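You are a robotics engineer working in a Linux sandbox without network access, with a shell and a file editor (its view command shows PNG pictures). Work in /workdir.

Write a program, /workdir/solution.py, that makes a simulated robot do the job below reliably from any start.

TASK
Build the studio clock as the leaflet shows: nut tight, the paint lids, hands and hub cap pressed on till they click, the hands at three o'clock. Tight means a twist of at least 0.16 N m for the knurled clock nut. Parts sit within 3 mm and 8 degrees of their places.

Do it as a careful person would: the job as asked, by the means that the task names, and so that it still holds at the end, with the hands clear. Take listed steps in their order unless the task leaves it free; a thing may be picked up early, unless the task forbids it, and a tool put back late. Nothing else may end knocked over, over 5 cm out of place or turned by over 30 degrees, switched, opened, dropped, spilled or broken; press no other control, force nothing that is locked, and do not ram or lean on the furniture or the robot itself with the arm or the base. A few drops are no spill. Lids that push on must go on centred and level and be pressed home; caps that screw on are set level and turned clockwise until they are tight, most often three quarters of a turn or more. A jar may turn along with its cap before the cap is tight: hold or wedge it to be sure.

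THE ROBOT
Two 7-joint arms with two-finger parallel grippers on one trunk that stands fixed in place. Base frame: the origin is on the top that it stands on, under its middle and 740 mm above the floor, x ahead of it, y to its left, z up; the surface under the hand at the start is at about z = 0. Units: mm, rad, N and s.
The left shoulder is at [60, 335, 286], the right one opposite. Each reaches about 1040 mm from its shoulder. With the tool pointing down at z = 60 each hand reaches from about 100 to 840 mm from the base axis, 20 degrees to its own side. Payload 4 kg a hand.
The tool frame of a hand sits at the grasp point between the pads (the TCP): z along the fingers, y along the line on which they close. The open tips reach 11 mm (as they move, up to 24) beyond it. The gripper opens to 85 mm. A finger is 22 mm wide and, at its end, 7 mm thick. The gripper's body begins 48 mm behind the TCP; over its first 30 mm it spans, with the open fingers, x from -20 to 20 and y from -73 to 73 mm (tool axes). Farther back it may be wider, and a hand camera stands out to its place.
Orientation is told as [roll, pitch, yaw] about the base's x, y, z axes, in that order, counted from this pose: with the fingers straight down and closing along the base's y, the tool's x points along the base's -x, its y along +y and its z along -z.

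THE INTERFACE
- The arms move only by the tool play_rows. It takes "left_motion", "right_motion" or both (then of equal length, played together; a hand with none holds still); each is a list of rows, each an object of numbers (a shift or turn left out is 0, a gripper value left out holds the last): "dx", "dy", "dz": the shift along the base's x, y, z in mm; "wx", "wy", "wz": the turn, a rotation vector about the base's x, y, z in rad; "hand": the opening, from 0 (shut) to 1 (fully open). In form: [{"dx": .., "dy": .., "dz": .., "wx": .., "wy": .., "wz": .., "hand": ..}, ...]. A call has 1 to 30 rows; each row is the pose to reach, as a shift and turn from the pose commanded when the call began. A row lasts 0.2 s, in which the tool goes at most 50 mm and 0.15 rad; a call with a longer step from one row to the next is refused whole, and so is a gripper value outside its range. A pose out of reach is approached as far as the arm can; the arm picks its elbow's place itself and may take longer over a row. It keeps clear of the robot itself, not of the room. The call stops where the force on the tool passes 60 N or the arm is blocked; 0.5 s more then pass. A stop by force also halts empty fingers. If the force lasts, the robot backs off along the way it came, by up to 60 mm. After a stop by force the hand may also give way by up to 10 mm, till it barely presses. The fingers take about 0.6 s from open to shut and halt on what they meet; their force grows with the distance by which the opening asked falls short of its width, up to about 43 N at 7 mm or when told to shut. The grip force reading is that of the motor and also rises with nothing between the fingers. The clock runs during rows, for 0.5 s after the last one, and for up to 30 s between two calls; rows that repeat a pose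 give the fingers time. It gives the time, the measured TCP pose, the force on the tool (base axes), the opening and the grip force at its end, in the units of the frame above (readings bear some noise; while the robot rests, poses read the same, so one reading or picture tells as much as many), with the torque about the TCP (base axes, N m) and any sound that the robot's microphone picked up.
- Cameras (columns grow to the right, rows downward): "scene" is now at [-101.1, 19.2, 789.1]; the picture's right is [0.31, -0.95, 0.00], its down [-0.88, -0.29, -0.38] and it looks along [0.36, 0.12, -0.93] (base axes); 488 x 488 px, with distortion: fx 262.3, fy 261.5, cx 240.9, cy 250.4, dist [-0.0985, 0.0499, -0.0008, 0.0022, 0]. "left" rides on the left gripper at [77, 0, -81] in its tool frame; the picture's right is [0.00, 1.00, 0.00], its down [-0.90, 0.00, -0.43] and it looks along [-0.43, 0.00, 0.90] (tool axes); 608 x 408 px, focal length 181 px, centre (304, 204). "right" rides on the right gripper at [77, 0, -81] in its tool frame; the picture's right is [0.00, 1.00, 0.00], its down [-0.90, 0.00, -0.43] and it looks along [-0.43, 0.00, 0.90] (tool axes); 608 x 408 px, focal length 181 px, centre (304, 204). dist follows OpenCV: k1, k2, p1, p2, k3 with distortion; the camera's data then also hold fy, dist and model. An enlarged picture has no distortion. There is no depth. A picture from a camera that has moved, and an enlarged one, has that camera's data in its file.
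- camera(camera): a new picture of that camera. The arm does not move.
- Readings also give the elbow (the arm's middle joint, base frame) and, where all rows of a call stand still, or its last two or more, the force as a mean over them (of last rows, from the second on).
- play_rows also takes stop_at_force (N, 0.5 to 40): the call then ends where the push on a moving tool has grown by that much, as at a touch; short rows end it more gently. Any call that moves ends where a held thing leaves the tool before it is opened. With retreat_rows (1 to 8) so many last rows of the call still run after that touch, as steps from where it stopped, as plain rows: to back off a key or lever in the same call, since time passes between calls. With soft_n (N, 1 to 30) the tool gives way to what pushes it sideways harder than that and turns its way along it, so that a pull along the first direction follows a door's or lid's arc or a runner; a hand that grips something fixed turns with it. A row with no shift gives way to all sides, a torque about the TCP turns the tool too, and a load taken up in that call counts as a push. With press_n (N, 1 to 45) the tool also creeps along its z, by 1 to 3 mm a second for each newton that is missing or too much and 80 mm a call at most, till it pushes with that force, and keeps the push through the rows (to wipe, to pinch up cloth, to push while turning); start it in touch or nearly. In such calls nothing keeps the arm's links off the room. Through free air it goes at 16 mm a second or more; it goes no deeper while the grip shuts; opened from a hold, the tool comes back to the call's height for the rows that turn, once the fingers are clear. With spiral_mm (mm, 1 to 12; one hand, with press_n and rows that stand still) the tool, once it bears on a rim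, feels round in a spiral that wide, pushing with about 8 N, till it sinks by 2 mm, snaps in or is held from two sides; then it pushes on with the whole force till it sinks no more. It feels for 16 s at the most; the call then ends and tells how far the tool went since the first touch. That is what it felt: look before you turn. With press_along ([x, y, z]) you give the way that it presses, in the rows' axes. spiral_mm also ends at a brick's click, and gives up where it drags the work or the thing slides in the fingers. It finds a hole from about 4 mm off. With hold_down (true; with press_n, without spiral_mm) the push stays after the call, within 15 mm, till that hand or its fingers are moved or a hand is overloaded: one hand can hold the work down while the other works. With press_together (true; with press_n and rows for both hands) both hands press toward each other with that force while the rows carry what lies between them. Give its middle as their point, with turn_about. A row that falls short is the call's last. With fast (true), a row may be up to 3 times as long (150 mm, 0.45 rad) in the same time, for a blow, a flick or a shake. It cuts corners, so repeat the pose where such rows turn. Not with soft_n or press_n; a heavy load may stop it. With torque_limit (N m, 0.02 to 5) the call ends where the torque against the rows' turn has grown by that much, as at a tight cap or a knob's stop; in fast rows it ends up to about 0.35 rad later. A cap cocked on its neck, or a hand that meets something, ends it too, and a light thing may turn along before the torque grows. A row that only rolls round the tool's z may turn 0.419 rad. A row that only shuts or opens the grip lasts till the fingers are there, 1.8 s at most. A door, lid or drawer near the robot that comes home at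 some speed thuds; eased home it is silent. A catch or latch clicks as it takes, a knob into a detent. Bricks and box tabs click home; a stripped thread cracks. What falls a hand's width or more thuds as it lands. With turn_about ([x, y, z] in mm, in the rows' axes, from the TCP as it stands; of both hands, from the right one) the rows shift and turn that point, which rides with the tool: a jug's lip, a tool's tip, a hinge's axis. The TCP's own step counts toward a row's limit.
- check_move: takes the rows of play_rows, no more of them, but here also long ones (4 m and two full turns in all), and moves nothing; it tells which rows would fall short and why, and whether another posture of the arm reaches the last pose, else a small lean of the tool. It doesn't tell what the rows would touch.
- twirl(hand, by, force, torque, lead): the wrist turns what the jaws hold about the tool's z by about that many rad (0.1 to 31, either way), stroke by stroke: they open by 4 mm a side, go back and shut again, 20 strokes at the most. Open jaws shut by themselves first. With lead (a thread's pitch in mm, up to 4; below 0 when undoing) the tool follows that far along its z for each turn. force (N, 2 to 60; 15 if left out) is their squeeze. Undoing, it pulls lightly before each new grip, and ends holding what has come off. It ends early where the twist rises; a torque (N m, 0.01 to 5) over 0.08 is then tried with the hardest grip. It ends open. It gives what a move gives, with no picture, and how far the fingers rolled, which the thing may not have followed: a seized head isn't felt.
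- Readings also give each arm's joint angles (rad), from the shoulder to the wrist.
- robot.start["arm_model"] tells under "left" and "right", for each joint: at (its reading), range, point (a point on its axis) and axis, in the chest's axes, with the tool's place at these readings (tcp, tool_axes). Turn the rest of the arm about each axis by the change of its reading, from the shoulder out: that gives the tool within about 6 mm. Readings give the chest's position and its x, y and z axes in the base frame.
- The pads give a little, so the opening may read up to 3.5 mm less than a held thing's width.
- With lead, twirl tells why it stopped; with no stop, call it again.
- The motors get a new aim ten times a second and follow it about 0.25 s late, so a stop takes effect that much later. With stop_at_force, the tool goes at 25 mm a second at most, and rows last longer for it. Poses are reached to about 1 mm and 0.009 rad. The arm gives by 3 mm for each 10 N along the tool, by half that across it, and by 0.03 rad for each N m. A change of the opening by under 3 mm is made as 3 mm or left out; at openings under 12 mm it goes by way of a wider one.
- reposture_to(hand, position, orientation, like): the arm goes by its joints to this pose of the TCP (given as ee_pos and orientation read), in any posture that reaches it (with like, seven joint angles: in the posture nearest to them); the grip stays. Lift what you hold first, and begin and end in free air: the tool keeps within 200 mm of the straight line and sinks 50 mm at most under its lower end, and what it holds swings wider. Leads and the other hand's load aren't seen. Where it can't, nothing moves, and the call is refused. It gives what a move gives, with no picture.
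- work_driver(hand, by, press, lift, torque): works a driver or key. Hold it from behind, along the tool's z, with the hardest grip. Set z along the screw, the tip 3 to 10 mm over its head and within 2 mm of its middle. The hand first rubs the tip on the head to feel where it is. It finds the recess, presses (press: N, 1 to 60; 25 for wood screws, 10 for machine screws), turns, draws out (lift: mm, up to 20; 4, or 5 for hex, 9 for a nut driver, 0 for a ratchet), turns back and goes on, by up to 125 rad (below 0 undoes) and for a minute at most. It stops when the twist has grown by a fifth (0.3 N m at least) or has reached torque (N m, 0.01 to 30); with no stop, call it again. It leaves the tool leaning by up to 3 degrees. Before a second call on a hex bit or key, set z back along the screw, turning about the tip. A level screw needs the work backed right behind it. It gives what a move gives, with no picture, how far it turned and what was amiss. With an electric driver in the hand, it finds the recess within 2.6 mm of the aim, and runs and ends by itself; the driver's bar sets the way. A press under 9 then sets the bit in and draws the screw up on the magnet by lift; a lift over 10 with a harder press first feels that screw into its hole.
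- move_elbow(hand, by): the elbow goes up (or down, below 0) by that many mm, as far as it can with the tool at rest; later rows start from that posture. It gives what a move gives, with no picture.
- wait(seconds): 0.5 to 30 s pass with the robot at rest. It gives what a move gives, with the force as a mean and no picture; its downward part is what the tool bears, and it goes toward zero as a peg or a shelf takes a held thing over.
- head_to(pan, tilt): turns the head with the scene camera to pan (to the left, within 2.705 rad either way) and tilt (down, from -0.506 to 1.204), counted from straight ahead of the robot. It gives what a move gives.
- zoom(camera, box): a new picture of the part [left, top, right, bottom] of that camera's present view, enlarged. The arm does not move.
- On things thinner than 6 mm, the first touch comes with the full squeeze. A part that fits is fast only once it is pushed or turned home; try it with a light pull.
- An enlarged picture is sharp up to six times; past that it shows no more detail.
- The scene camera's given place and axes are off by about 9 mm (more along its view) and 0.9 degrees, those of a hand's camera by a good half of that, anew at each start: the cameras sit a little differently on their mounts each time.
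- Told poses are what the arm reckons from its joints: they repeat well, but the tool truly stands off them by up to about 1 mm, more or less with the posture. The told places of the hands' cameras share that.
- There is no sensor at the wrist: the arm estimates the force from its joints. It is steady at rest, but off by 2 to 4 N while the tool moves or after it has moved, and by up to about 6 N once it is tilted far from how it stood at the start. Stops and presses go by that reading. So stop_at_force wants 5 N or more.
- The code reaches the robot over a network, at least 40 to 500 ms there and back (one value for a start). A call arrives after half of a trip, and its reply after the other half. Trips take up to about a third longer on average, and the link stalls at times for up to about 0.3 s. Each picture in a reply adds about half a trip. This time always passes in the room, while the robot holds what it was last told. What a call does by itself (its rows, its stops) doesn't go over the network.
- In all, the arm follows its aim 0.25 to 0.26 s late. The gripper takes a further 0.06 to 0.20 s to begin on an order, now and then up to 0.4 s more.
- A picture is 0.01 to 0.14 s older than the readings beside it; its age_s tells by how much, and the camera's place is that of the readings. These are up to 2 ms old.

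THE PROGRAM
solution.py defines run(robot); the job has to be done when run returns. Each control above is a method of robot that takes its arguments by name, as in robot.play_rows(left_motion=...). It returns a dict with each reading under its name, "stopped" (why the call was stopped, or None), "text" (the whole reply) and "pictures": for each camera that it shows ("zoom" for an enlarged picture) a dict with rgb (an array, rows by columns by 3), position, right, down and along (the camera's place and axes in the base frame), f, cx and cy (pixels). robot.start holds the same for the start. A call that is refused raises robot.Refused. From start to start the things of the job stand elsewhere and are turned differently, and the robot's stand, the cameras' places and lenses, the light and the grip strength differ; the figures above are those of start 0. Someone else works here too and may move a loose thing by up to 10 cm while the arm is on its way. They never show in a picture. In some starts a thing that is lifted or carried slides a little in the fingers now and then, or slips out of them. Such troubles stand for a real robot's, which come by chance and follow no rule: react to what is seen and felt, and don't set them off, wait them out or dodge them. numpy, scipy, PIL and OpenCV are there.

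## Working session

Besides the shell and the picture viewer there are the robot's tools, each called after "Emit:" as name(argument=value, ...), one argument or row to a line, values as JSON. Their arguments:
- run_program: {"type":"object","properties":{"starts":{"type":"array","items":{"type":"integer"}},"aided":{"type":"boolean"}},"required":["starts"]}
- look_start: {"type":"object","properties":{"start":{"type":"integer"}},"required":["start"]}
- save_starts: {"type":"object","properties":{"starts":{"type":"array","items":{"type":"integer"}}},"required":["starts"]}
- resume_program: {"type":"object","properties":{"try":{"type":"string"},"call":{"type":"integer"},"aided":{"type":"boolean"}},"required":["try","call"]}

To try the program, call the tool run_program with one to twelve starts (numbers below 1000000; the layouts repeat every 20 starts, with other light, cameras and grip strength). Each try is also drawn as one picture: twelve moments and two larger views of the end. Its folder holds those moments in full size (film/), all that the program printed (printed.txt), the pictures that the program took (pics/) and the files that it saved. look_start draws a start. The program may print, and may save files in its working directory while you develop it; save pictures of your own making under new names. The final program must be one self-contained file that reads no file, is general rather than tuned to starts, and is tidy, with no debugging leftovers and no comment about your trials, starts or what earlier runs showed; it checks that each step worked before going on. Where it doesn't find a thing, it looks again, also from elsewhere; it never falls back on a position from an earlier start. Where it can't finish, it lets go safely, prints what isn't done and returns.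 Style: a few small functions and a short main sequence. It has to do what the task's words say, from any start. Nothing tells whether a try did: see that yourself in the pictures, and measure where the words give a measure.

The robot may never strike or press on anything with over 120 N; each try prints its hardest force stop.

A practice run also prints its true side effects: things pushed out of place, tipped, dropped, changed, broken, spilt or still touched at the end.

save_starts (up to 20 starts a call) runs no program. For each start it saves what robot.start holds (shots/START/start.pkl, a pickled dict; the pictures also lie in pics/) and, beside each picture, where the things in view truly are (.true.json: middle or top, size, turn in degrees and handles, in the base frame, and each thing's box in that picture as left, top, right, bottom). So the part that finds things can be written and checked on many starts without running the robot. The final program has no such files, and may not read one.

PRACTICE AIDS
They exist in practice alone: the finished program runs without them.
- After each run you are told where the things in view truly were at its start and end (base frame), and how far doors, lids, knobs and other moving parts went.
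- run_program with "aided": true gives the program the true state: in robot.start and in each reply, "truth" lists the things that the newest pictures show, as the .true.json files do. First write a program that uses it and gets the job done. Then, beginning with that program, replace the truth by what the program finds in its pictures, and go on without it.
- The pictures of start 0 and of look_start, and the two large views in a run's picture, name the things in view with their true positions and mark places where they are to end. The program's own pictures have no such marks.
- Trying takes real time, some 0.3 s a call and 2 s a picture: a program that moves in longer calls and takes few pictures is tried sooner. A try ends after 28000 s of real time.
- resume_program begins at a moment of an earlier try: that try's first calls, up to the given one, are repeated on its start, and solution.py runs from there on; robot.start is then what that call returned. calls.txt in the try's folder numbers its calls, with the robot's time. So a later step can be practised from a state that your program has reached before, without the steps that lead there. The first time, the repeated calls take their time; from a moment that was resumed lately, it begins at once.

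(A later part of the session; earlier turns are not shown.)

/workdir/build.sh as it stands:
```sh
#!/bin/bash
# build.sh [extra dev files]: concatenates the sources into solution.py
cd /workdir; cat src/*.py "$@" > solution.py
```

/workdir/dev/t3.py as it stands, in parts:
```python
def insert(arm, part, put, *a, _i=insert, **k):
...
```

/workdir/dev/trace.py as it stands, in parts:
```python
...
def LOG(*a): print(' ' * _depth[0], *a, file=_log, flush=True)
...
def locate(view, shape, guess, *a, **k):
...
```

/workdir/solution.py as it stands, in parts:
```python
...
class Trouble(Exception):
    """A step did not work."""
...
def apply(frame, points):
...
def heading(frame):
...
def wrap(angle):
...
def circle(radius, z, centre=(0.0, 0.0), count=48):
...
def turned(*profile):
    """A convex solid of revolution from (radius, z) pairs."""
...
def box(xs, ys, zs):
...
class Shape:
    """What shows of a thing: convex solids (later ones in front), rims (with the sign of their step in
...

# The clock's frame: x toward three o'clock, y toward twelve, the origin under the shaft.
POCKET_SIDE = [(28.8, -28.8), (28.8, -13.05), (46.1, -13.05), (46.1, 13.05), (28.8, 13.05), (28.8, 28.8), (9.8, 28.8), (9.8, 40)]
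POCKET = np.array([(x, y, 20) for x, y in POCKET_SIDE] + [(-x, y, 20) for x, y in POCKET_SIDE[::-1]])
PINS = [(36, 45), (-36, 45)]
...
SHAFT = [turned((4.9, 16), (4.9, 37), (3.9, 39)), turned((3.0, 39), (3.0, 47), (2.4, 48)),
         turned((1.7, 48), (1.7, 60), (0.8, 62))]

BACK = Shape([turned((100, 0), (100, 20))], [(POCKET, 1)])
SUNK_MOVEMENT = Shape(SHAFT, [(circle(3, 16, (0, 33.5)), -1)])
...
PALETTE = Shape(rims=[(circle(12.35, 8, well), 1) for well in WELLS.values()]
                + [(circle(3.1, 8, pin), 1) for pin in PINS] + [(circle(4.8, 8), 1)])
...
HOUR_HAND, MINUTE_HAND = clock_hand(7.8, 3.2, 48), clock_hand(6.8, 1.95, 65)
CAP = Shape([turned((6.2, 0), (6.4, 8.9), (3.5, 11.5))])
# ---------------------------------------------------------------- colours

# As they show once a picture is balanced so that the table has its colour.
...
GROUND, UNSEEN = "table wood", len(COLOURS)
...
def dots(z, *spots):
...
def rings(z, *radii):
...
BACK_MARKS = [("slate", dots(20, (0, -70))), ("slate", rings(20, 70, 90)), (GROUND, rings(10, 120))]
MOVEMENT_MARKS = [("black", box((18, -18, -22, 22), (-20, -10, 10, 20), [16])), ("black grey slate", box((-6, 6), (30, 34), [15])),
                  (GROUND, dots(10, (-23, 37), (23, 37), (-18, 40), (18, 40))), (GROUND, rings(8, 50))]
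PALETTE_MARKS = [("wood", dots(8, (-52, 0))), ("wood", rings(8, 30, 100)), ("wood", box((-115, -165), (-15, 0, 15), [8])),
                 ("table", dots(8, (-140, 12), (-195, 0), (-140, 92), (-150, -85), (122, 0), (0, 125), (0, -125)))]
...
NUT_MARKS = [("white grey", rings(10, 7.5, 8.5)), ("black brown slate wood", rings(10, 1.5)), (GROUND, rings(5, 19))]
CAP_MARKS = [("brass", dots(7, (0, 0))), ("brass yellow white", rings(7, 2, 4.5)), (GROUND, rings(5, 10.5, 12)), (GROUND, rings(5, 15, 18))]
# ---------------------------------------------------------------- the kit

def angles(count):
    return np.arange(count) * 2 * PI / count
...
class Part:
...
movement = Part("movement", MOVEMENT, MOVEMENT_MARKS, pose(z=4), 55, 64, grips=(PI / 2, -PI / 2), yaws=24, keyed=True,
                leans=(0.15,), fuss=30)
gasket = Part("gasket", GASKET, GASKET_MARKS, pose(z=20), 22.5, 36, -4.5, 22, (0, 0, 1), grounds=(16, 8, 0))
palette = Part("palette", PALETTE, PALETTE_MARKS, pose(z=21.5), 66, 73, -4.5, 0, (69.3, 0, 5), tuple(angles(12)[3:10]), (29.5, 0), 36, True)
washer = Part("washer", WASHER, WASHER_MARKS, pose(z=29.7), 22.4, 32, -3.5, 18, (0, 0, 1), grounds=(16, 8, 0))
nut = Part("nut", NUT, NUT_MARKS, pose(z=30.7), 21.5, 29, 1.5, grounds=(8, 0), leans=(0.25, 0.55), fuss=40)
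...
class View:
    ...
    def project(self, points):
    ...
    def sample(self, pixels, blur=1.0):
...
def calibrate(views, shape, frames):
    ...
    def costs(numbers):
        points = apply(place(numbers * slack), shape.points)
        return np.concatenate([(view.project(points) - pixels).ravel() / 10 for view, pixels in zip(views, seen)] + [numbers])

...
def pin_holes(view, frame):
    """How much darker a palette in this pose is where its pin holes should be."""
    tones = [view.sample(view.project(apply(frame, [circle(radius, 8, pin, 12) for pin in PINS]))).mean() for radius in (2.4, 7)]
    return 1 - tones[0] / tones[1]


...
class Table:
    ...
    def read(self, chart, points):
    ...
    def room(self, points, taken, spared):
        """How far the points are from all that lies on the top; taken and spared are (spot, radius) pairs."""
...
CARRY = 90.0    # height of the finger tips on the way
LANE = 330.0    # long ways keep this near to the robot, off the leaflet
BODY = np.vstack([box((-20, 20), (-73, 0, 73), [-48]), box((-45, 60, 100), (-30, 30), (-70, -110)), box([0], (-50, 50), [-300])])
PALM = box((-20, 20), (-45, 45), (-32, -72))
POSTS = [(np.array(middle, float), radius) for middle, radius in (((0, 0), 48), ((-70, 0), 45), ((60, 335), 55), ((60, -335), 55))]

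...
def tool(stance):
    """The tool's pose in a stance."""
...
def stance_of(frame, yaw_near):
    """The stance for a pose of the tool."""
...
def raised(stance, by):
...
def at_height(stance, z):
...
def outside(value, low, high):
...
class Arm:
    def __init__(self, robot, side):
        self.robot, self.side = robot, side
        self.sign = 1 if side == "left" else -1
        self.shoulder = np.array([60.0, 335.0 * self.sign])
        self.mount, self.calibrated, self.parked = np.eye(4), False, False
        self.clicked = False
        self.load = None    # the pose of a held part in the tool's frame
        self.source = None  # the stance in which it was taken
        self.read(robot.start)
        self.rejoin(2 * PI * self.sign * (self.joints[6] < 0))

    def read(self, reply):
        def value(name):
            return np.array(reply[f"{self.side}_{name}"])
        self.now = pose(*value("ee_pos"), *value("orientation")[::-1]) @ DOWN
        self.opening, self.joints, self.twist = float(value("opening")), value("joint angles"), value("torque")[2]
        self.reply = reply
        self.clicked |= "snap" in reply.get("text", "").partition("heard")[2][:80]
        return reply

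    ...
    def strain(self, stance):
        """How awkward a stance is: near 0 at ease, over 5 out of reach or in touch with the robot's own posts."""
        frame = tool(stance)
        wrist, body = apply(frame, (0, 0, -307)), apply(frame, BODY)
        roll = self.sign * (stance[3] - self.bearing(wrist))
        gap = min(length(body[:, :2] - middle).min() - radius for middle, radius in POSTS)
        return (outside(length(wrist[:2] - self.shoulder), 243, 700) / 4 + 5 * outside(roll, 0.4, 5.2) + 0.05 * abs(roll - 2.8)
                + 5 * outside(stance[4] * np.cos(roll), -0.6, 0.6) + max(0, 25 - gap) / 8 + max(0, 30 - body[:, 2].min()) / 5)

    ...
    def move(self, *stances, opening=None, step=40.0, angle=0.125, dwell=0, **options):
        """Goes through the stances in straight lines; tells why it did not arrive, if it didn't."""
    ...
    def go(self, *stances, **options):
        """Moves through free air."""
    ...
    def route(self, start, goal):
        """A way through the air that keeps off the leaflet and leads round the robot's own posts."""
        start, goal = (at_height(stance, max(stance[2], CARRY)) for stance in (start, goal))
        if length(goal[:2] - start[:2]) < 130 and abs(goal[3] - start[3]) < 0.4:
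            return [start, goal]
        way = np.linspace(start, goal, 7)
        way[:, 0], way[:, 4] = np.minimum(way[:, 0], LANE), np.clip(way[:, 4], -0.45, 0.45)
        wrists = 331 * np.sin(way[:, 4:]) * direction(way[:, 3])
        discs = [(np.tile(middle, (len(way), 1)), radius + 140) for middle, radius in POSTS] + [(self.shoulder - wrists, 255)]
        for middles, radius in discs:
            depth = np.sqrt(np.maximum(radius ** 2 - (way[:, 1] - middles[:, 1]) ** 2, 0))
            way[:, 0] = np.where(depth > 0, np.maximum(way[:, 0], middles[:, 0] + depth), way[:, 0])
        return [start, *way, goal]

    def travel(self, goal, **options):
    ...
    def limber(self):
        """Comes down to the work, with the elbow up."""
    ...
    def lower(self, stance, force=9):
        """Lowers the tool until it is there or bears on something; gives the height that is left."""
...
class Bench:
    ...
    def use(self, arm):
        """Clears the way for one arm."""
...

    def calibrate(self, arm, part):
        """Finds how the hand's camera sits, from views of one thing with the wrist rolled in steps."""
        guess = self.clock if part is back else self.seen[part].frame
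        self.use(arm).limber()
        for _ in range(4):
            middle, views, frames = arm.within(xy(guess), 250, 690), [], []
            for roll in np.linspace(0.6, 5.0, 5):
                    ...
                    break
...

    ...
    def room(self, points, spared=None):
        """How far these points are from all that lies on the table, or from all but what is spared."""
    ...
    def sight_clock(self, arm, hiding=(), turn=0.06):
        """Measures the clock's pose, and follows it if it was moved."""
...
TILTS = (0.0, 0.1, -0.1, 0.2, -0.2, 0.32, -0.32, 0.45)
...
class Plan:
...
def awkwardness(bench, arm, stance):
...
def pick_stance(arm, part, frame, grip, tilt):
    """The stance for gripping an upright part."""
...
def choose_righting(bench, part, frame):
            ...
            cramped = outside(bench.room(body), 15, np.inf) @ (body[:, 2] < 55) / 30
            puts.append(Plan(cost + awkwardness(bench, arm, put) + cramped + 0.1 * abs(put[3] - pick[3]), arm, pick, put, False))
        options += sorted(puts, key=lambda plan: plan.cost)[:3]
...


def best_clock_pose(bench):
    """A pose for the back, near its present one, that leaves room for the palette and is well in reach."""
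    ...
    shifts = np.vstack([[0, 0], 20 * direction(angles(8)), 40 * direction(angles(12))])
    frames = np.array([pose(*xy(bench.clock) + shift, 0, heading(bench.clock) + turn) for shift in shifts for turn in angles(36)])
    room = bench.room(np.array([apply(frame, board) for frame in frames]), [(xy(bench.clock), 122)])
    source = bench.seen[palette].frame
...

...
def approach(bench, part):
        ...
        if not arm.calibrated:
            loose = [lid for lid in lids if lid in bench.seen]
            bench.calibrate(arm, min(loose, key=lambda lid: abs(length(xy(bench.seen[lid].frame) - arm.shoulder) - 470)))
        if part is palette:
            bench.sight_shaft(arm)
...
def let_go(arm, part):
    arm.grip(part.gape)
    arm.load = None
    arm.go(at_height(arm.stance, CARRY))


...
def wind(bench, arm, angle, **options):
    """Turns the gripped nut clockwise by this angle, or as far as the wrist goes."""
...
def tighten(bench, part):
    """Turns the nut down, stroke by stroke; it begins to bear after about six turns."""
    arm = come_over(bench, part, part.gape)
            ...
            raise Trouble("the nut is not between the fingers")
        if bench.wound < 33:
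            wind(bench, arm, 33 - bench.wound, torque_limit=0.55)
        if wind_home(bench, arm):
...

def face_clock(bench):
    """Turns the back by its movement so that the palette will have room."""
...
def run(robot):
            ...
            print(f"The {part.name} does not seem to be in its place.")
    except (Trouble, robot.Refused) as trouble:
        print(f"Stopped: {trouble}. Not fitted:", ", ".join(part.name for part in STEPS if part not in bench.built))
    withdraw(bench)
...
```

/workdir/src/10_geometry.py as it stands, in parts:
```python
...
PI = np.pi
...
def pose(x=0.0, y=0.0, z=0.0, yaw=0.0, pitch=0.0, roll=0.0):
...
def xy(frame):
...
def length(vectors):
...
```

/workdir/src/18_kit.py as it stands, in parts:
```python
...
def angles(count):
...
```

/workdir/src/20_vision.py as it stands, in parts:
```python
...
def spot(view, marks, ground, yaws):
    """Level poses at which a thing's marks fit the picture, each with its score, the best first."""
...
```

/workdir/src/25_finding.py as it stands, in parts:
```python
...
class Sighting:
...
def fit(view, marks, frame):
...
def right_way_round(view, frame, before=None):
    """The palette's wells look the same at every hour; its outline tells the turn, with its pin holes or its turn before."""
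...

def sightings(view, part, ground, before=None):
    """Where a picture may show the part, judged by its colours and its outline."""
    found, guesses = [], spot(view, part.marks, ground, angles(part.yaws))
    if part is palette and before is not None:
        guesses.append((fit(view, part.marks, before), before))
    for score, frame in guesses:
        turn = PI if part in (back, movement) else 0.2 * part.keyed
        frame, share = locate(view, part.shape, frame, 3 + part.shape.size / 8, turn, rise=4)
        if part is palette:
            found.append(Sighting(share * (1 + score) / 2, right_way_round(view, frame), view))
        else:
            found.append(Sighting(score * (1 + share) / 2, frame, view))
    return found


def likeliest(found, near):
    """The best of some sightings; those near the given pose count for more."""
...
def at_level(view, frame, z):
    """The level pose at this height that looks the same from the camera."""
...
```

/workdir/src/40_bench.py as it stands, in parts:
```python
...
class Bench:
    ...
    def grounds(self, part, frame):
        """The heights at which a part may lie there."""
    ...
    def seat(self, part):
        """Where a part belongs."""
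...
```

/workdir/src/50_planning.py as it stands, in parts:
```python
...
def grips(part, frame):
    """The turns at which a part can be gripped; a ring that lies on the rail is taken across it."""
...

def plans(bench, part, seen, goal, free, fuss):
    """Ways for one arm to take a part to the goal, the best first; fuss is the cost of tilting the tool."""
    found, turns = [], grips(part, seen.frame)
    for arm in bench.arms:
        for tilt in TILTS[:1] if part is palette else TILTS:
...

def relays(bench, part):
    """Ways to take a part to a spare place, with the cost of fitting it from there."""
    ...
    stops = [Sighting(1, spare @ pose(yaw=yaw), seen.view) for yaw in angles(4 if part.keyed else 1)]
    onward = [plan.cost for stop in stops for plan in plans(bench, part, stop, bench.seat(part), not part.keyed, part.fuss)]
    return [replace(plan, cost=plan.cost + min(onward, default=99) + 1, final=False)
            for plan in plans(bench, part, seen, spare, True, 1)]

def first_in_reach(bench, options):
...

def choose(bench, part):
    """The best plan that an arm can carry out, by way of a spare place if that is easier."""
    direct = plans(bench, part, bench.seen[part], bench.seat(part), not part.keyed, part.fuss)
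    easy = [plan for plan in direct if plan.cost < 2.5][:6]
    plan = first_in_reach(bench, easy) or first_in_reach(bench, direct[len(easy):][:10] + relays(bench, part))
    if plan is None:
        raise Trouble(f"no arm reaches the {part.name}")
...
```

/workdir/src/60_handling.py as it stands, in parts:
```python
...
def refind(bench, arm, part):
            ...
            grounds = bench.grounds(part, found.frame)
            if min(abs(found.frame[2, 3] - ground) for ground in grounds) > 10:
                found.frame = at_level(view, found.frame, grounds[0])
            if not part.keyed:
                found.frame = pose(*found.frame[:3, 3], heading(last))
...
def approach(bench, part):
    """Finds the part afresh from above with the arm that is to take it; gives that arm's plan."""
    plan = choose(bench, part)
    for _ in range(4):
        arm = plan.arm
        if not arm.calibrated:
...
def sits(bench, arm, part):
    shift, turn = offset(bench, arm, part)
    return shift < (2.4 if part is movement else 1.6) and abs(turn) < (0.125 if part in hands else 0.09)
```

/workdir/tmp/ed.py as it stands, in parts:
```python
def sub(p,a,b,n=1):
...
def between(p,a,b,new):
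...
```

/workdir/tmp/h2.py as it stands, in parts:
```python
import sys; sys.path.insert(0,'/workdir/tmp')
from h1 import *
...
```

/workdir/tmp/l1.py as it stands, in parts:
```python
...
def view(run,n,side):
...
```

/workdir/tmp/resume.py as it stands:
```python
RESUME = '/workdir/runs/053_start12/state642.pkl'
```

```bash
cd /workdir && cp -r src tmp/src_059 && cat tmp/ed.py && cat > tmp/e1.py <<'EOF'
import sys; sys.path.insert(0,'/workdir/tmp')
from ed import *
sub('50','''def choose(bench, part):
    """The best plan that an arm can carry out, by way of a spare place if that is easier."""
    direct = plans(bench, part, bench.seen[part], bench.seat(part), not part.keyed, part.fuss)
    easy = [plan for plan in direct if plan.cost < 2.5][:6]
    plan = first_in_reach(bench, easy) or first_in_reach(bench, direct[len(easy):][:10] + relays(bench, part))
''','''def choose(bench, part, arms):
    """The best plan that one of these arms can carry out, by way of a spare place if that is easier."""
    direct = plans(bench, arms, part, bench.seen[part], bench.seat(part), not part.keyed, part.fuss)
    easy = [plan for plan in direct if plan.cost < 2.5][:6]
    plan = first_in_reach(bench, easy) or first_in_reach(bench, direct[len(easy):][:10] + relays(bench, part, arms))
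''')
sub('50','''def plans(bench, part, seen, goal, free, fuss):''','''def plans(bench, arms, part, seen, goal, free, fuss):''')
sub('50','''    found, turns = [], grips(part, seen.frame)
    for arm in bench.arms:''','''    found, turns = [], grips(part, seen.frame)
    for arm in arms:''')
sub('50','''def relays(bench, part):''','''def relays(bench, part, arms):''')
sub('50','''    onward = [plan.cost for stop in stops for plan in plans(bench, part, stop, bench.seat(part), not part.keyed, part.fuss)]
''','''    onward = [plan.cost for stop in stops
              for plan in plans(bench, bench.arms, part, stop, bench.seat(part), not part.keyed, part.fuss)]
''')
sub('50','''for plan in plans(bench, part, seen, spare, True, 1)]''','''for plan in plans(bench, arms, part, seen, spare, True, 1)]''')
sub('60','''    plan = choose(bench, part)
    for _ in range(4):
        arm = plan.arm''','''    plan = choose(bench, part, bench.arms)
    for looks in range(4):
        arm = plan.arm''')
sub('60','''        plan = choose(bench, part)
        if plan.arm is arm and length(xy(bench.seen[part].frame) - xy(before)) < 20:
            return plan''','''        stayed = length(xy(bench.seen[part].frame) - xy(before)) < 20
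        plan = choose(bench, part, [arm] if stayed and looks else bench.arms)
        if stayed and plan.arm is arm:
            return plan''')
sub('60','''            if min(abs(found.frame[2, 3] - ground) for ground in grounds) > 10:
                found.frame = at_level(view, found.frame, grounds[0])
''','''            found.frame = at_level(view, found.frame, np.clip(found.frame[2, 3], min(grounds), max(grounds)))
''')
sub('60','''    return shift < (2.4 if part is movement else 1.6) and abs(turn) < (0.125 if part in hands else 0.09)''',
'''    return shift < (2.6 if part in (movement, *hands, cap) else 1.6) and abs(turn) < (0.125 if part in hands else 0.09)''')
between('25','def sightings(','def likeliest(','''def sightings(view, part, ground, before=None):
    """Where a picture may show the part, judged by its colours and its outline; before is its last known pose."""
    found, guesses = [], spot(view, part.marks, ground, angles(part.yaws))
    if part.keyed and before is not None:
        guesses.append((fit(view, part.marks, before), before))
    for colours, guess in guesses:
        turn = PI if part in (back, movement) else 0.2 * part.keyed
        frame, share = locate(view, part.shape, guess, 3 + part.shape.size / 8, turn, rise=4)
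        score = share * (1 + colours) / 2 if part is palette or guess is before else colours * (1 + share) / 2
        found.append(Sighting(score, right_way_round(view, frame) if part is palette else frame, view))
    return found


''')
EOF
python3 tmp/e1.py; grep -n "choose(\|plans(\|relays(" src/*.py dev/*.py; cat dev/trace.py; cat rs.sh
```

```text
def sub(p,a,b,n=1):
    p=p if '/' in p else __import__('glob').glob(f'/workdir/src/{p}*')[0]
    s=open(p).read(); assert s.count(a)>=1,(p,a); open(p,'w').write(s.replace(a,b) if n==0 else s.replace(a,b,n))

def between(p,a,b,new):
    p=p if '/' in p else __import__('glob').glob(f'/workdir/src/{p}*')[0]; s=open(p).read(); i=s.index(a); j=s.index(b,i) if b else len(s)
    open(p,'w').write(s[:i]+new+s[j:])
src/50_planning.py:71:def plans(bench, arms, part, seen, goal, free, fuss):
src/50_planning.py:109:def relays(bench, part, arms):
src/50_planning.py:117:              for plan in plans(bench, bench.arms, part, stop, bench.seat(part), not part.keyed, part.fuss)]
src/50_planning.py:119:            for plan in plans(bench, arms, part, seen, spare, True, 1)]
src/50_planning.py:131:def choose(bench, part, arms):
src/50_planning.py:133:    direct = plans(bench, arms, part, bench.seen[part], bench.seat(part), not part.keyed, part.fuss)
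src/50_planning.py:135:    plan = first_in_reach(bench, easy) or first_in_reach(bench, direct[len(easy):][:10] + relays(bench, part, arms))
src/60_handling.py:46:    plan = choose(bench, part, bench.arms)
src/60_handling.py:60:        plan = choose(bench, part, [arm] if stayed and looks else bench.arms)


# ======== development tracing (not part of the final program)
import PIL.Image, functools, time, pickle, traceback
np.set_printoptions(precision=2, suppress=True, linewidth=200)
_log = open('log.txt', 'w'); _n = [0]; _depth = [0]; _calls = [0]; _B = [None]
def fmt(a): return np.array2string(np.asarray(a, float), precision=2, suppress_small=True, separator=' ').replace('  ', ' ').replace('  ', ' ')
def pf(T): return 'None' if T is None else fmt(np.r_[T[:3, 3], np.degrees(heading(T)), np.degrees(lean(T))])
def LOG(*a): print(' ' * _depth[0], *a, file=_log, flush=True)
def shot(view, shape, frame, tag):
    im = np.clip(view.rgb, 0, 255).astype(np.uint8).copy()
    pts, n, pix, found = edges(view, shape, frame, 2.5); p = view.project(apply(frame, pts))
    for q, e, f in zip(p, pix, found):
        cv2.circle(im, (int(q[0] * 16), int(q[1] * 16)), 20, (0, 255, 255) if f and length(q - e) < 1.3 else (255, 0, 0), -1, cv2.LINE_AA, 4)
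    _n[0] += 1; cv2.putText(im, tag, (4, 400), 0, .7, (255, 255, 0), 2); PIL.Image.fromarray(im).save(f'v{_n[0]:03d}.jpg', quality=85); return _n[0]
_locate = locate
def locate(view, shape, guess, *a, **k):
    import sys
    who = sys._getframe(1).f_code.co_name; f, s = _locate(view, shape, guess, *a, **k)
    if who not in ('sightings', 'tumbled'): LOG(f'loc {who} v{shot(view, shape, f, who)} s{s:.2f}', pf(f), 'd', fmt(f[:3, 3] - guess[:3, 3]), f'{np.degrees(wrap(heading(f) - heading(guess))):.1f}')
    return f, s
def _wrap(name, show=None, owner=None):
    f = getattr(owner, name) if owner else globals()[name]
    @functools.wraps(f)
    def g(*a, **k):
        tag = ' '.join(x.name if isinstance(x, Part) else x.side if isinstance(x, Arm) else '' for x in a).strip()
        if not show: LOG(f'{name} {tag} #{_calls[0]} t{max(A.reply["time_s"] for A in _B[0].arms):.0f}')
        _depth[0] += 1
        try: r = f(*a, **k)
        except Trouble as e:
            if not getattr(e, 'told', 0): e.told = 1; LOG('!! TROUBLE', e); print(f'#{_calls[0]}', str(e).replace('the ', '').replace('was stopped: stopped in', '')[:60])
            raise
        finally: _depth[0] -= 1
        if show:
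            t = show(a, r)
            if t: LOG(name, t)
        return r
    setattr(owner, name, g) if owner else globals().__setitem__(name, g)
def _snd(A): return ' | '.join(l[:200].replace('the force on the tool changed by as much as was asked', 'touch').split('; the commanded')[0] for l in A.reply['text'].split('\n') if not l.startswith(('time_s', 'left_', 'right_', 'chest', 'head', 'truth')) and 'joints allow' not in l)
def _st(A): return f"{fmt(stance_of(A.now, A.stance[3]))} F{fmt(A.reply[A.side + '_contact_force'])} o{A.opening} {_snd(A)}"
_wrap('offset', lambda a, r: fmt(r) if a[2] in hands else '')
for n in 'mount bring look_for recover take hover set_down face_clock insert tamp tighten'.split(): _wrap(n)
for n in 'survey calibrate sight_shaft find_clock'.split(): _wrap(n, owner=Bench)
_wrap('choose', lambda a, r: f'{r.cost:.1f} {r.arm.side} {fmt(r.pick)} {fmt(r.put)} final {r.final}')
_wrap('choose_righting', lambda a, r: f'{r.cost:.1f} {r.arm.side} {fmt(r.pick)} {fmt(r.put)}'); _wrap('tumbled', lambda a, r: f'v{shot(a[0][1], a[1].shape, r[0], "tumbled")} v{shot(a[0][0], a[1].shape, r[0], "tumbled")} {r[1]:.2f} {fmt(r[0][:3, 3])} axis {fmt(r[0][:3, 2])}')
_wrap('refind', lambda a, r: f'{r} {a[0].seen[a[2]].score:.2f} {pf(a[0].seen[a[2]].frame)}')
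_wrap('crossing', lambda a, r: fmt(r) if _depth[0] < 9 and __import__('sys')._getframe(2).f_code.co_name == 'measure' else ''); _wrap('best_clock_pose', lambda a, r: pf(a[0].clock) + ' -> ' + pf(r)); _wrap('wind', lambda a, r: f'{a[2]:.2f} twist {a[1].twist:.2f} wound {_B[0].wound:.1f} o{a[1].opening}')
_wrap('calibrate', lambda a, r: f'{fmt(r[0][:3, 3])} {pf(r[1])} {r[2]:.2f}')
_wrap('lower', lambda a, r: f'{r:.1f} ' + _st(a[0]), Arm); _wrap('press', lambda a, r: f'{a[1]} {r} ' + _st(a[0]), Arm)
_wrap('grip', lambda a, r: f'{a[1]:.0f} -> {_st(a[0])}', Arm)
_wrap('move', lambda a, r: f'{r[:14] if r else r} {_st(a[0])} q{fmt(a[0].joints)}' if (r and 'as was asked' not in r) or 'heard' in _snd(a[0]) else '', Arm)
_wrap('reaches', lambda a, r: '' if r else 'NO ' + _last[0]['text'][:300], Arm); _wrap('swing', lambda a, r: f'{a[0].side} {fmt(a[1])}', Arm)
_wrap('survey', lambda a, r: ' '.join(f'{p.name.split()[0]} {s.score:.2f}{fmt(xy(s.frame).round())}' for p, s in a[0].seen.items()) + f' wall {a[0].table.wall}', Bench)
_wrap('sight_shaft', lambda a, r: fmt(a[0].shaft), Bench)
_wrap('seek_clock', lambda a, r: f'{r} {pf(a[0].clock)}', Bench)
_last = [None]; _Bench = Bench.__init__
def _init(self, robot): _Bench(self, robot); _B[0] = self
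Bench.__init__ = _init
class _Robot:
    def __init__(self, robot): self.r = robot; self.n = 0; self.start = robot.start; self.Refused = robot.Refused
    def __getattr__(self, name):
        def g(**k):
            _calls[0] += 1; _last[0] = getattr(self.r, name)(**k); return _last[0]
        return g
def _dump(B):
    def vw(v): return dict(png=cv2.imencode('.png', v.rgb.astype(np.uint8))[1], d={k: x for k, x in v.__dict__.items() if k in ('focal', 'middle', 'told', 'camera', 'blockers')})
    views = {id(s.view): vw(s.view) for s in B.seen.values() if s.view is not None}
    D = dict(arms=[{k: x for k, x in A.__dict__.items() if k not in ('robot', 'reply')} for A in B.arms], views=views,
             seen={p.name: (s.score, s.frame, id(s.view)) for p, s in B.seen.items()}, built=[p.name for p in B.built], table=B.table.__dict__,
             rest={k: x for k, x in B.__dict__.items() if k not in ('robot', 'arms', 'seen', 'built', 'table', 'doubts', 'arm', 'placed')}, calls=_calls[0], arm=B.arms.index(B.arm))
    pickle.dump(D, open(f'state{_calls[0]}.pkl', 'wb'))
def _load(B, path):
    D = pickle.load(open(path, 'rb')); P = {p.name: p for p in STEPS}; V = {}
    for k, v in D['views'].items():
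        V[k] = View.__new__(View); V[k].__dict__.update(v['d'], blurs={}, rgb=cv2.imdecode(v['png'], 1).astype(np.float32))
    for A, d in zip(B.arms, D['arms']): A.__dict__.update(d)
    B.__dict__.update(D['rest']); B.seen = {P[n]: Sighting(s, f, V.get(v)) for n, (s, f, v) in D['seen'].items()}; B.built = [P[n] for n in D['built']]
    B.table = Table.__new__(Table); B.table.__dict__.update(D['table']); _calls[0] = D['calls']; B.arm = B.arms[D.get('arm', 0)]
_mount = mount
def mount(B, part):
    if part not in B.built: _dump(B); return _mount(B, part)
_locate_held = locate_held
def locate_held(view, shape, guess, hand, *a):
    f, s = _locate_held(view, shape, guess, hand, *a); R = hand[:3, :3].T
    pickle.dump(dict(png=cv2.imencode('.png', view.rgb.astype(np.uint8))[1], d={k: x for k, x in view.__dict__.items() if k in ('focal', 'middle', 'told', 'camera', 'blockers')},
                     guess=guess, hand=hand, part=STEPS[len(_B[0].built)].name), open(f'hold{_calls[0]}.pkl', 'wb'))
    LOG(f'held v{shot(view, shape, f, "held")} s{s:.2f}', fmt(R @ (f[:3, 3] - guess[:3, 3])), fmt(R @ Rotation.from_matrix(f[:3, :3] @ guess[:3, :3].T).as_rotvec())); return f, s
_wrap('sits', lambda a, r: str(r)); _wrap('stance_over', lambda a, r: f'{r[0].side} {fmt(r[1])}')
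_prepare = prepare
def prepare(B): _load(B, RESUME) if 'RESUME' in globals() else _prepare(B)
_run = run
def run(robot):
    t = time.process_time()
    try: _run(_Robot(robot))
    except Exception as e: LOG(traceback.format_exc()); print('CRASH', ''.join(traceback.format_exception(e)[-1 if isinstance(e, Trouble) else -3:])[-400:])
    print('built', len(_B[0].built), f'cpu {time.process_time() - t:.0f}')
#!/bin/bash
# rs.sh RUN CALL : builds solution.py to resume from runs/RUN/stateCALL.pkl
cd /workdir; echo "RESUME = '/workdir/runs/$1/state$2.pkl'" > tmp/resume.py; shift; shift; ./build.sh dev/trace.py tmp/resume.py "$@"
```

```bash
cd /workdir && ./build.sh && cat > tmp/lint.py <<'EOF'
import ast,re,collections
s=open('/workdir/solution.py').read(); t=ast.parse(s)
words=collections.Counter(re.findall(r'[A-Za-z_][A-Za-z_0-9]*',s))
for n in ast.walk(t):
    if isinstance(n,(ast.FunctionDef,ast.ClassDef)) and words[n.name]<2: print('unused',n.name)
    if isinstance(n,(ast.Import,ast.ImportFrom)):
        for a in n.names:
            if words[a.asname or a.name]<2: print('unused import',a.name)
    if isinstance(n,ast.FunctionDef):
        loads={x.id for x in ast.walk(n) if isinstance(x,ast.Name) and isinstance(x.ctx,ast.Load)}
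        stores={x.id for x in ast.walk(n) if isinstance(x,ast.Name) and isinstance(x.ctx,ast.Store)}|{a.arg for a in n.args.args}
        u=stores-loads-{'_','self'}
        if u: print(n.name,'unused locals',u)
        L=n.end_lineno-n.lineno+1
        if L>24: print('long',n.name,L)
for n in t.body:
    if isinstance(n,ast.Assign):
        for x in ast.walk(n):
            if isinstance(x,ast.Name) and isinstance(x.ctx,ast.Store) and words[x.id]<2: print('unused const',x.id)
attrs=collections.Counter(x.attr for x in ast.walk(t) if isinstance(x,ast.Attribute) and isinstance(x.ctx,ast.Load))
for x in ast.walk(t):
    if isinstance(x,ast.Attribute) and isinstance(x.ctx,ast.Store) and not attrs[x.attr]: print('unread attr',x.attr)
for i,l in enumerate(s.split('\n'),1):
    if len(l)>125: print(i,len(l),l[:60])
print(len(s.split('\n')),'lines')
EOF
python3 tmp/lint.py
```

```text
long search 25
long spot 25
long take 25
place_movement unused locals {'bench'}
place_gasket unused locals {'bench'}
place_palette unused locals {'bench'}
place_washer unused locals {'bench'}
place_snap unused locals {'bench'}
long face_clock 31
unread attr reply
unread attr twist
127 129 POCKET_SIDE = [(28.8, -28.8), (28.8, -13.05), (46.1, -13.05)
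199 131 MOVEMENT_MARKS = [("black", box((18, -18, -22, 22), (-20, -1
206 140 CAP_MARKS = [("brass", dots(7, (0, 0))), ("brass yellow whit
241 140 palette = Part("palette", PALETTE, PALETTE_MARKS, pose(z=21.
459 126         return np.concatenate([(view.project(points) - pixel
512 129     tones = [view.sample(view.project(apply(frame, [circle(r
613 129 BODY = np.vstack([box((-20, 20), (-73, 0, 73), [-48]), box((
615 131 POSTS = [(np.array(middle, float), radius) for middle, radiu
704 127         return (outside(length(wrist[:2] - self.shoulder), 2
705 126                 + 5 * outside(stance[4] * np.cos(roll), -0.6
765 126         discs = [(np.tile(middle, (len(way), 1)), radius + 1
1201 129             puts.append(Plan(cost + awkwardness(bench, arm, 
1213 130     frames = np.array([pose(*xy(bench.clock) + shift, 0, hea
1720 lines
```

```bash
cd /workdir && cat > tmp/e2.py <<'EOF'
import sys; sys.path.insert(0,'/workdir/tmp')
from ed import *
sub('15','''POCKET_SIDE = [(28.8, -28.8), (28.8, -13.05), (46.1, -13.05), (46.1, 13.05), (28.8, 13.05), (28.8, 28.8), (9.8, 28.8), (9.8, 40)]''',
'''POCKET_SIDE = [(28.8, -28.8), (28.8, -13.05), (46.1, -13.05), (46.1, 13.05), (28.8, 13.05), (28.8, 28.8),
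               (9.8, 28.8), (9.8, 40)]''')
sub('15','''# The clock's frame: x toward three o'clock''','''# ---------------------------------------------------------------- the parts' shapes

# The clock's frame: x toward three o'clock''')
sub('15','''CAP = Shape([turned((6.2, 0), (6.4, 8.9), (3.5, 11.5))])''','''CAP = Shape([turned((6.2, 0), (6.4, 8.9), (3.5, 11.5))])

''')
sub('17','''MOVEMENT_MARKS = [("black", box((18, -18, -22, 22), (-20, -10, 10, 20), [16])), ("black grey slate", box((-6, 6), (30, 34), [15])),
''','''MOVEMENT_MARKS = [("black", box((18, -18, -22, 22), (-20, -10, 10, 20), [16])),
                  ("black grey slate", box((-6, 6), (30, 34), [15])),
''')
sub('17','''CAP_MARKS = [("brass", dots(7, (0, 0))), ("brass yellow white", rings(7, 2, 4.5)), (GROUND, rings(5, 10.5, 12)), (GROUND, rings(5, 15, 18))]''',
'''CAP_MARKS = [("brass", dots(7, (0, 0))), ("brass yellow white", rings(7, 2, 4.5)),
             (GROUND, rings(5, 10.5, 12)), (GROUND, rings(5, 15, 18))]

''')
sub('18','''palette = Part("palette", PALETTE, PALETTE_MARKS, pose(z=21.5), 66, 73, -4.5, 0, (69.3, 0, 5), tuple(angles(12)[3:10]), (29.5, 0), 36, True)''',
'''palette = Part("palette", PALETTE, PALETTE_MARKS, pose(z=21.5), 66, 73, -4.5, 0, (69.3, 0, 5),
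               grips=tuple(angles(12)[3:10]), grounds=(29.5, 0), yaws=36, keyed=True)''')
sub('20','''        return np.concatenate([(view.project(points) - pixels).ravel() / 10 for view, pixels in zip(views, seen)] + [numbers])''',
'''        misses = [(view.project(points) - pixels).ravel() / 10 for view, pixels in zip(views, seen)]
        return np.concatenate([*misses, numbers])''')
sub('25','''    tones = [view.sample(view.project(apply(frame, [circle(radius, 8, pin, 12) for pin in PINS]))).mean() for radius in (2.4, 7)]
    return 1 - tones[0] / tones[1]''','''    def tone(radius):
        return view.sample(view.project(apply(frame, [circle(radius, 8, pin, 12) for pin in PINS]))).mean()

    return 1 - tone(2.4) / tone(7)''')
sub('30','''BODY = np.vstack([box((-20, 20), (-73, 0, 73), [-48]), box((-45, 60, 100), (-30, 30), (-70, -110)), box([0], (-50, 50), [-300])])''',
'''BODY = np.vstack([box((-20, 20), (-73, 0, 73), [-48]), box((-45, 60, 100), (-30, 30), (-70, -110)),
                  box([0], (-50, 50), [-300])])''')
sub('30','''POSTS = [(np.array(middle, float), radius) for middle, radius in (((0, 0), 48), ((-70, 0), 45), ((60, 335), 55), ((60, -335), 55))]''',
'''POSTS = [((0, 0), 48), ((-70, 0), 45), ((60, 335), 55), ((60, -335), 55)]   # the robot's own: middle and radius''')
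sub('30','''        return (outside(length(wrist[:2] - self.shoulder), 243, 700) / 4 + 5 * outside(roll, 0.4, 5.2) + 0.05 * abs(roll - 2.8)
                + 5 * outside(stance[4] * np.cos(roll), -0.6, 0.6) + max(0, 25 - gap) / 8 + max(0, 30 - body[:, 2].min()) / 5)''',
'''        reach = outside(length(wrist[:2] - self.shoulder), 243, 700) / 4
        bend = 5 * outside(roll, 0.4, 5.2) + 0.05 * abs(roll - 2.8) + 5 * outside(stance[4] * np.cos(roll), -0.6, 0.6)
        return reach + bend + max(0, 25 - gap) / 8 + max(0, 30 - body[:, 2].min()) / 5''')
sub('30','''        discs = [(np.tile(middle, (len(way), 1)), radius + 140) for middle, radius in POSTS] + [(self.shoulder - wrists, 255)]
        for middles, radius in discs:''','''        posts = [(np.tile(middle, (len(way), 1)), radius + 140) for middle, radius in POSTS]
        for middles, radius in [*posts, (self.shoulder - wrists, 255)]:''')
sub('30','''        self.opening, self.joints, self.twist = float(value("opening")), value("joint angles"), value("torque")[2]
        self.reply = reply
''','''        self.opening, self.joints = float(value("opening")), value("joint angles")
''')
sub('30','''        self.clicked = False
        self.load = None    # the pose of a held part in the tool's frame
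        self.source = None  # the stance in which it was taken''','''        self.clicked = False    # whether the part at hand was heard to snap home
        self.load = None        # the pose of a held part in the tool's frame
        self.source = None      # the stance in which it was taken''')
sub('50','''            puts.append(Plan(cost + awkwardness(bench, arm, put) + cramped + 0.1 * abs(put[3] - pick[3]), arm, pick, put, False))''',
'''            effort = awkwardness(bench, arm, put) + cramped + 0.1 * abs(put[3] - pick[3])
            puts.append(Plan(cost + effort, arm, pick, put, final=False))''')
sub('50','''    frames = np.array([pose(*xy(bench.clock) + shift, 0, heading(bench.clock) + turn) for shift in shifts for turn in angles(36)])''',
'''    frames = np.array([pose(*xy(bench.clock) + shift, 0, heading(bench.clock) + turn)
                       for shift in shifts for turn in angles(36)])''')
sub('60','''            loose = [lid for lid in lids if lid in bench.seen]
            bench.calibrate(arm, min(loose, key=lambda lid: abs(length(xy(bench.seen[lid].frame) - arm.shoulder) - 470)))
''','''            bench.calibrate(arm, bench.landmark(arm))
''')
sub('40','''    def calibrate(self, arm, part):''','''    def landmark(self, arm):
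        """A loose round part that lies well for calibrating this arm's camera."""
        loose = [part for part in lids if part in self.seen] or [part for part in [cap] if part in self.seen]
        if not loose:
            raise Trouble(f"there is nothing to calibrate the {arm.side} camera on")
        return min(loose, key=lambda part: abs(length(xy(self.seen[part].frame) - arm.shoulder) - 470))

    def calibrate(self, arm, part):''')
sub('60','''    arm.grip(part.gape)
    arm.load = None
    arm.go(at_height(arm.stance, CARRY))''','''    arm.load = None
    arm.grip(part.gape)
    arm.go(at_height(arm.stance, CARRY))''')
sub('60','''and abs(turn) < (0.125 if part in hands else 0.09)
''','''and abs(turn) < (0.125 if part in hands else 0.09)

''')
between('70','def face_clock(','PLACE = ','''def plan_turn(bench, goal):
    """The easiest way for an arm to take the back by its movement toward a goal."""
    turn = np.clip(wrap(heading(goal) - heading(bench.clock)), -1.7, 1.7)
    change = pose(*xy(goal), 0, heading(bench.clock) + turn) @ np.linalg.inv(bench.clock)
    options = []
    for arm, grip, tilt in itertools.product(bench.arms, movement.grips, TILTS):
        pick = pick_stance(arm, movement, bench.seat(movement), grip, tilt)
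        put = stance_of(change @ tool(pick), pick[3])
        options.append(Plan(arm.strain(pick) + arm.strain(put) + 5 * abs(tilt) + arm.parked / 2, arm, pick, put))
    return min(options, key=lambda plan: plan.cost)


def face_clock(bench):
    """Turns the back by its movement so that the palette will have room."""
    goal = best_clock_pose(bench)
    for _ in range(4):
        if abs(wrap(heading(goal) - heading(bench.clock))) < 0.1 and length(xy(goal) - xy(bench.clock)) < 8:
            return
        plan, before = plan_turn(bench, goal), bench.clock
        arm = bench.use(plan.arm)
        arm.limber()
        arm.travel(at_height(plan.pick, 70), opening=movement.gape)
        bench.sight_clock(arm)
        if length(xy(bench.clock) - xy(before)) > 10:
            goal = best_clock_pose(bench)
            continue
        pick = stance_of(bench.clock @ np.linalg.inv(before) @ tool(plan.pick), plan.pick[3])
        arm.go(at_height(pick, 70))
        if arm.lower(raised(pick, 1)) < 2:
            arm.grip(0)
            held = np.linalg.inv(arm.now) @ bench.clock
            arm.move(at_height(plan.put, arm.stance[2]), step=10, dwell=2)
            bench.clock = pose(*xy(arm.now @ held), 0, heading(arm.now @ held))
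        let_go(arm, movement)
        bench.sight_clock(arm)


''')
sub('70','''    """Turns the nut down, stroke by stroke; it begins to bear after about six turns."""''','''    """Turns the nut down stroke by stroke: briskly along the free thread, then with care till it is tight."""''')
sub('70','''        if bench.wound < 33:
            wind(bench, arm, 33 - bench.wound, torque_limit=0.55)''','''        if bench.wound < FREE_THREAD:
            wind(bench, arm, FREE_THREAD - bench.wound, torque_limit=0.55)''')
sub('15','''BACK = Shape(''','''FREE_THREAD = 33.0      # the angle by which the nut spins down before it can bear on the washer

BACK = Shape(''')
sub('15','''turned((1.7, 48), (1.7, 60), (0.8, 62))]

FREE''','''turned((1.7, 48), (1.7, 60), (0.8, 62))]
FREE''')
sub('70','''    except (Trouble, robot.Refused) as trouble:
        print(f"Stopped''','''    except Exception as trouble:
        print(f"Stopped''')
sub('dev/trace.py','''_last = [None];''','''_read = Arm.read
def _rd(self, reply): self.reply, self.twist = reply, reply[self.side + '_torque'][2]; return _read(self, reply)
Arm.read = _rd
_last = [None];''')
EOF
python3 tmp/e2.py && ./build.sh && python3 tmp/lint.py && python3 -c "import solution" && grep -n -B3 -A1 '^# -----' solution.py | head -120
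```

```text
long search 25
long spot 25
long take 25
place_movement unused locals {'bench'}
place_gasket unused locals {'bench'}
place_palette unused locals {'bench'}
place_washer unused locals {'bench'}
place_snap unused locals {'bench'}
1748 lines
17-    """A step did not work."""
18-
19-
20:# ---------------------------------------------------------------- poses
21-
--
67-    return np.stack([np.cos(angle), np.sin(angle)], -1)
68-
69-
70:# ---------------------------------------------------------------- shapes
71-
--
123-    return Shape([turned((outer, 0), (outer, height))], bores=[(circle(inner, 0), circle(inner, height))])
124-
125-
126:# ---------------------------------------------------------------- the parts' shapes
127-
--
150-CAP = Shape([turned((6.2, 0), (6.4, 8.9), (3.5, 11.5))])
151-
152-
153:# ---------------------------------------------------------------- colours
154-
--
214-             (GROUND, rings(5, 10.5, 12)), (GROUND, rings(5, 15, 18))]
215-
216-
217:# ---------------------------------------------------------------- the kit
218-
--
273-                 + [(circle(3.1, top, pin), 1) for pin in PINS])
274-
275-
276:# ---------------------------------------------------------------- pictures
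277-
--
506-    return found
507-
508-
509:# ---------------------------------------------------------------- finding things
510-
--
616-        return np.minimum(self.read(self.from_tall, points - 0.55 * points[:, 2:] * [1, 0, 0]), self.wall - points[:, 0])
617-
618-
619:# ---------------------------------------------------------------- arms
620-
--
855-        return view
856-
857-
858:# ---------------------------------------------------------------- what the robot knows of the bench
859-
--
1053-        return self.clock @ pose(*self.shaft * on_shaft * (0.5 if part is palette else 1)) @ part.seat
1054-
1055-
1056:# ---------------------------------------------------------------- choosing grips
1057-
--
1252-    return frames[min(np.flatnonzero(cramped < cramped.min() + 4), key=lambda index: cramped[index] + cost(frames[index]))]
1253-
1254-
1255:# ---------------------------------------------------------------- taking and bringing
1256-
--
1433-    return shift < (2.6 if part in (movement, *hands, cap) else 1.6) and abs(turn) < (0.125 if part in hands else 0.09)
1434-
1435-
1436:# ---------------------------------------------------------------- fitting the parts
1437-
--
1632-SECURE = {gasket: push_gasket, nut: tighten} | dict.fromkeys([*lids, cap], push_snap) | dict.fromkeys(hands, set_hand)
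1633-
1634-
1635:# ---------------------------------------------------------------- the job
1636-
```

```bash
cd /workdir && python3 - <<'EOF'
import sys; sys.path.insert(0,'/workdir/tmp')
from ed import *
sub('dev/trace.py','''            raise
        finally: _depth[0] -= 1''','''            raise
        except Exception as e:
            if not getattr(e, 'told', 0): e.told = 1; LOG('!! CRASH', traceback.format_exc()); print('CRASH', repr(e)[:200])
            raise
        finally: _depth[0] -= 1''')
EOF
./build.sh dev/trace.py && cd tmp && python3 -c "import sys; sys.path.insert(0,'..'); import solution"
```

```text
(no output)
```

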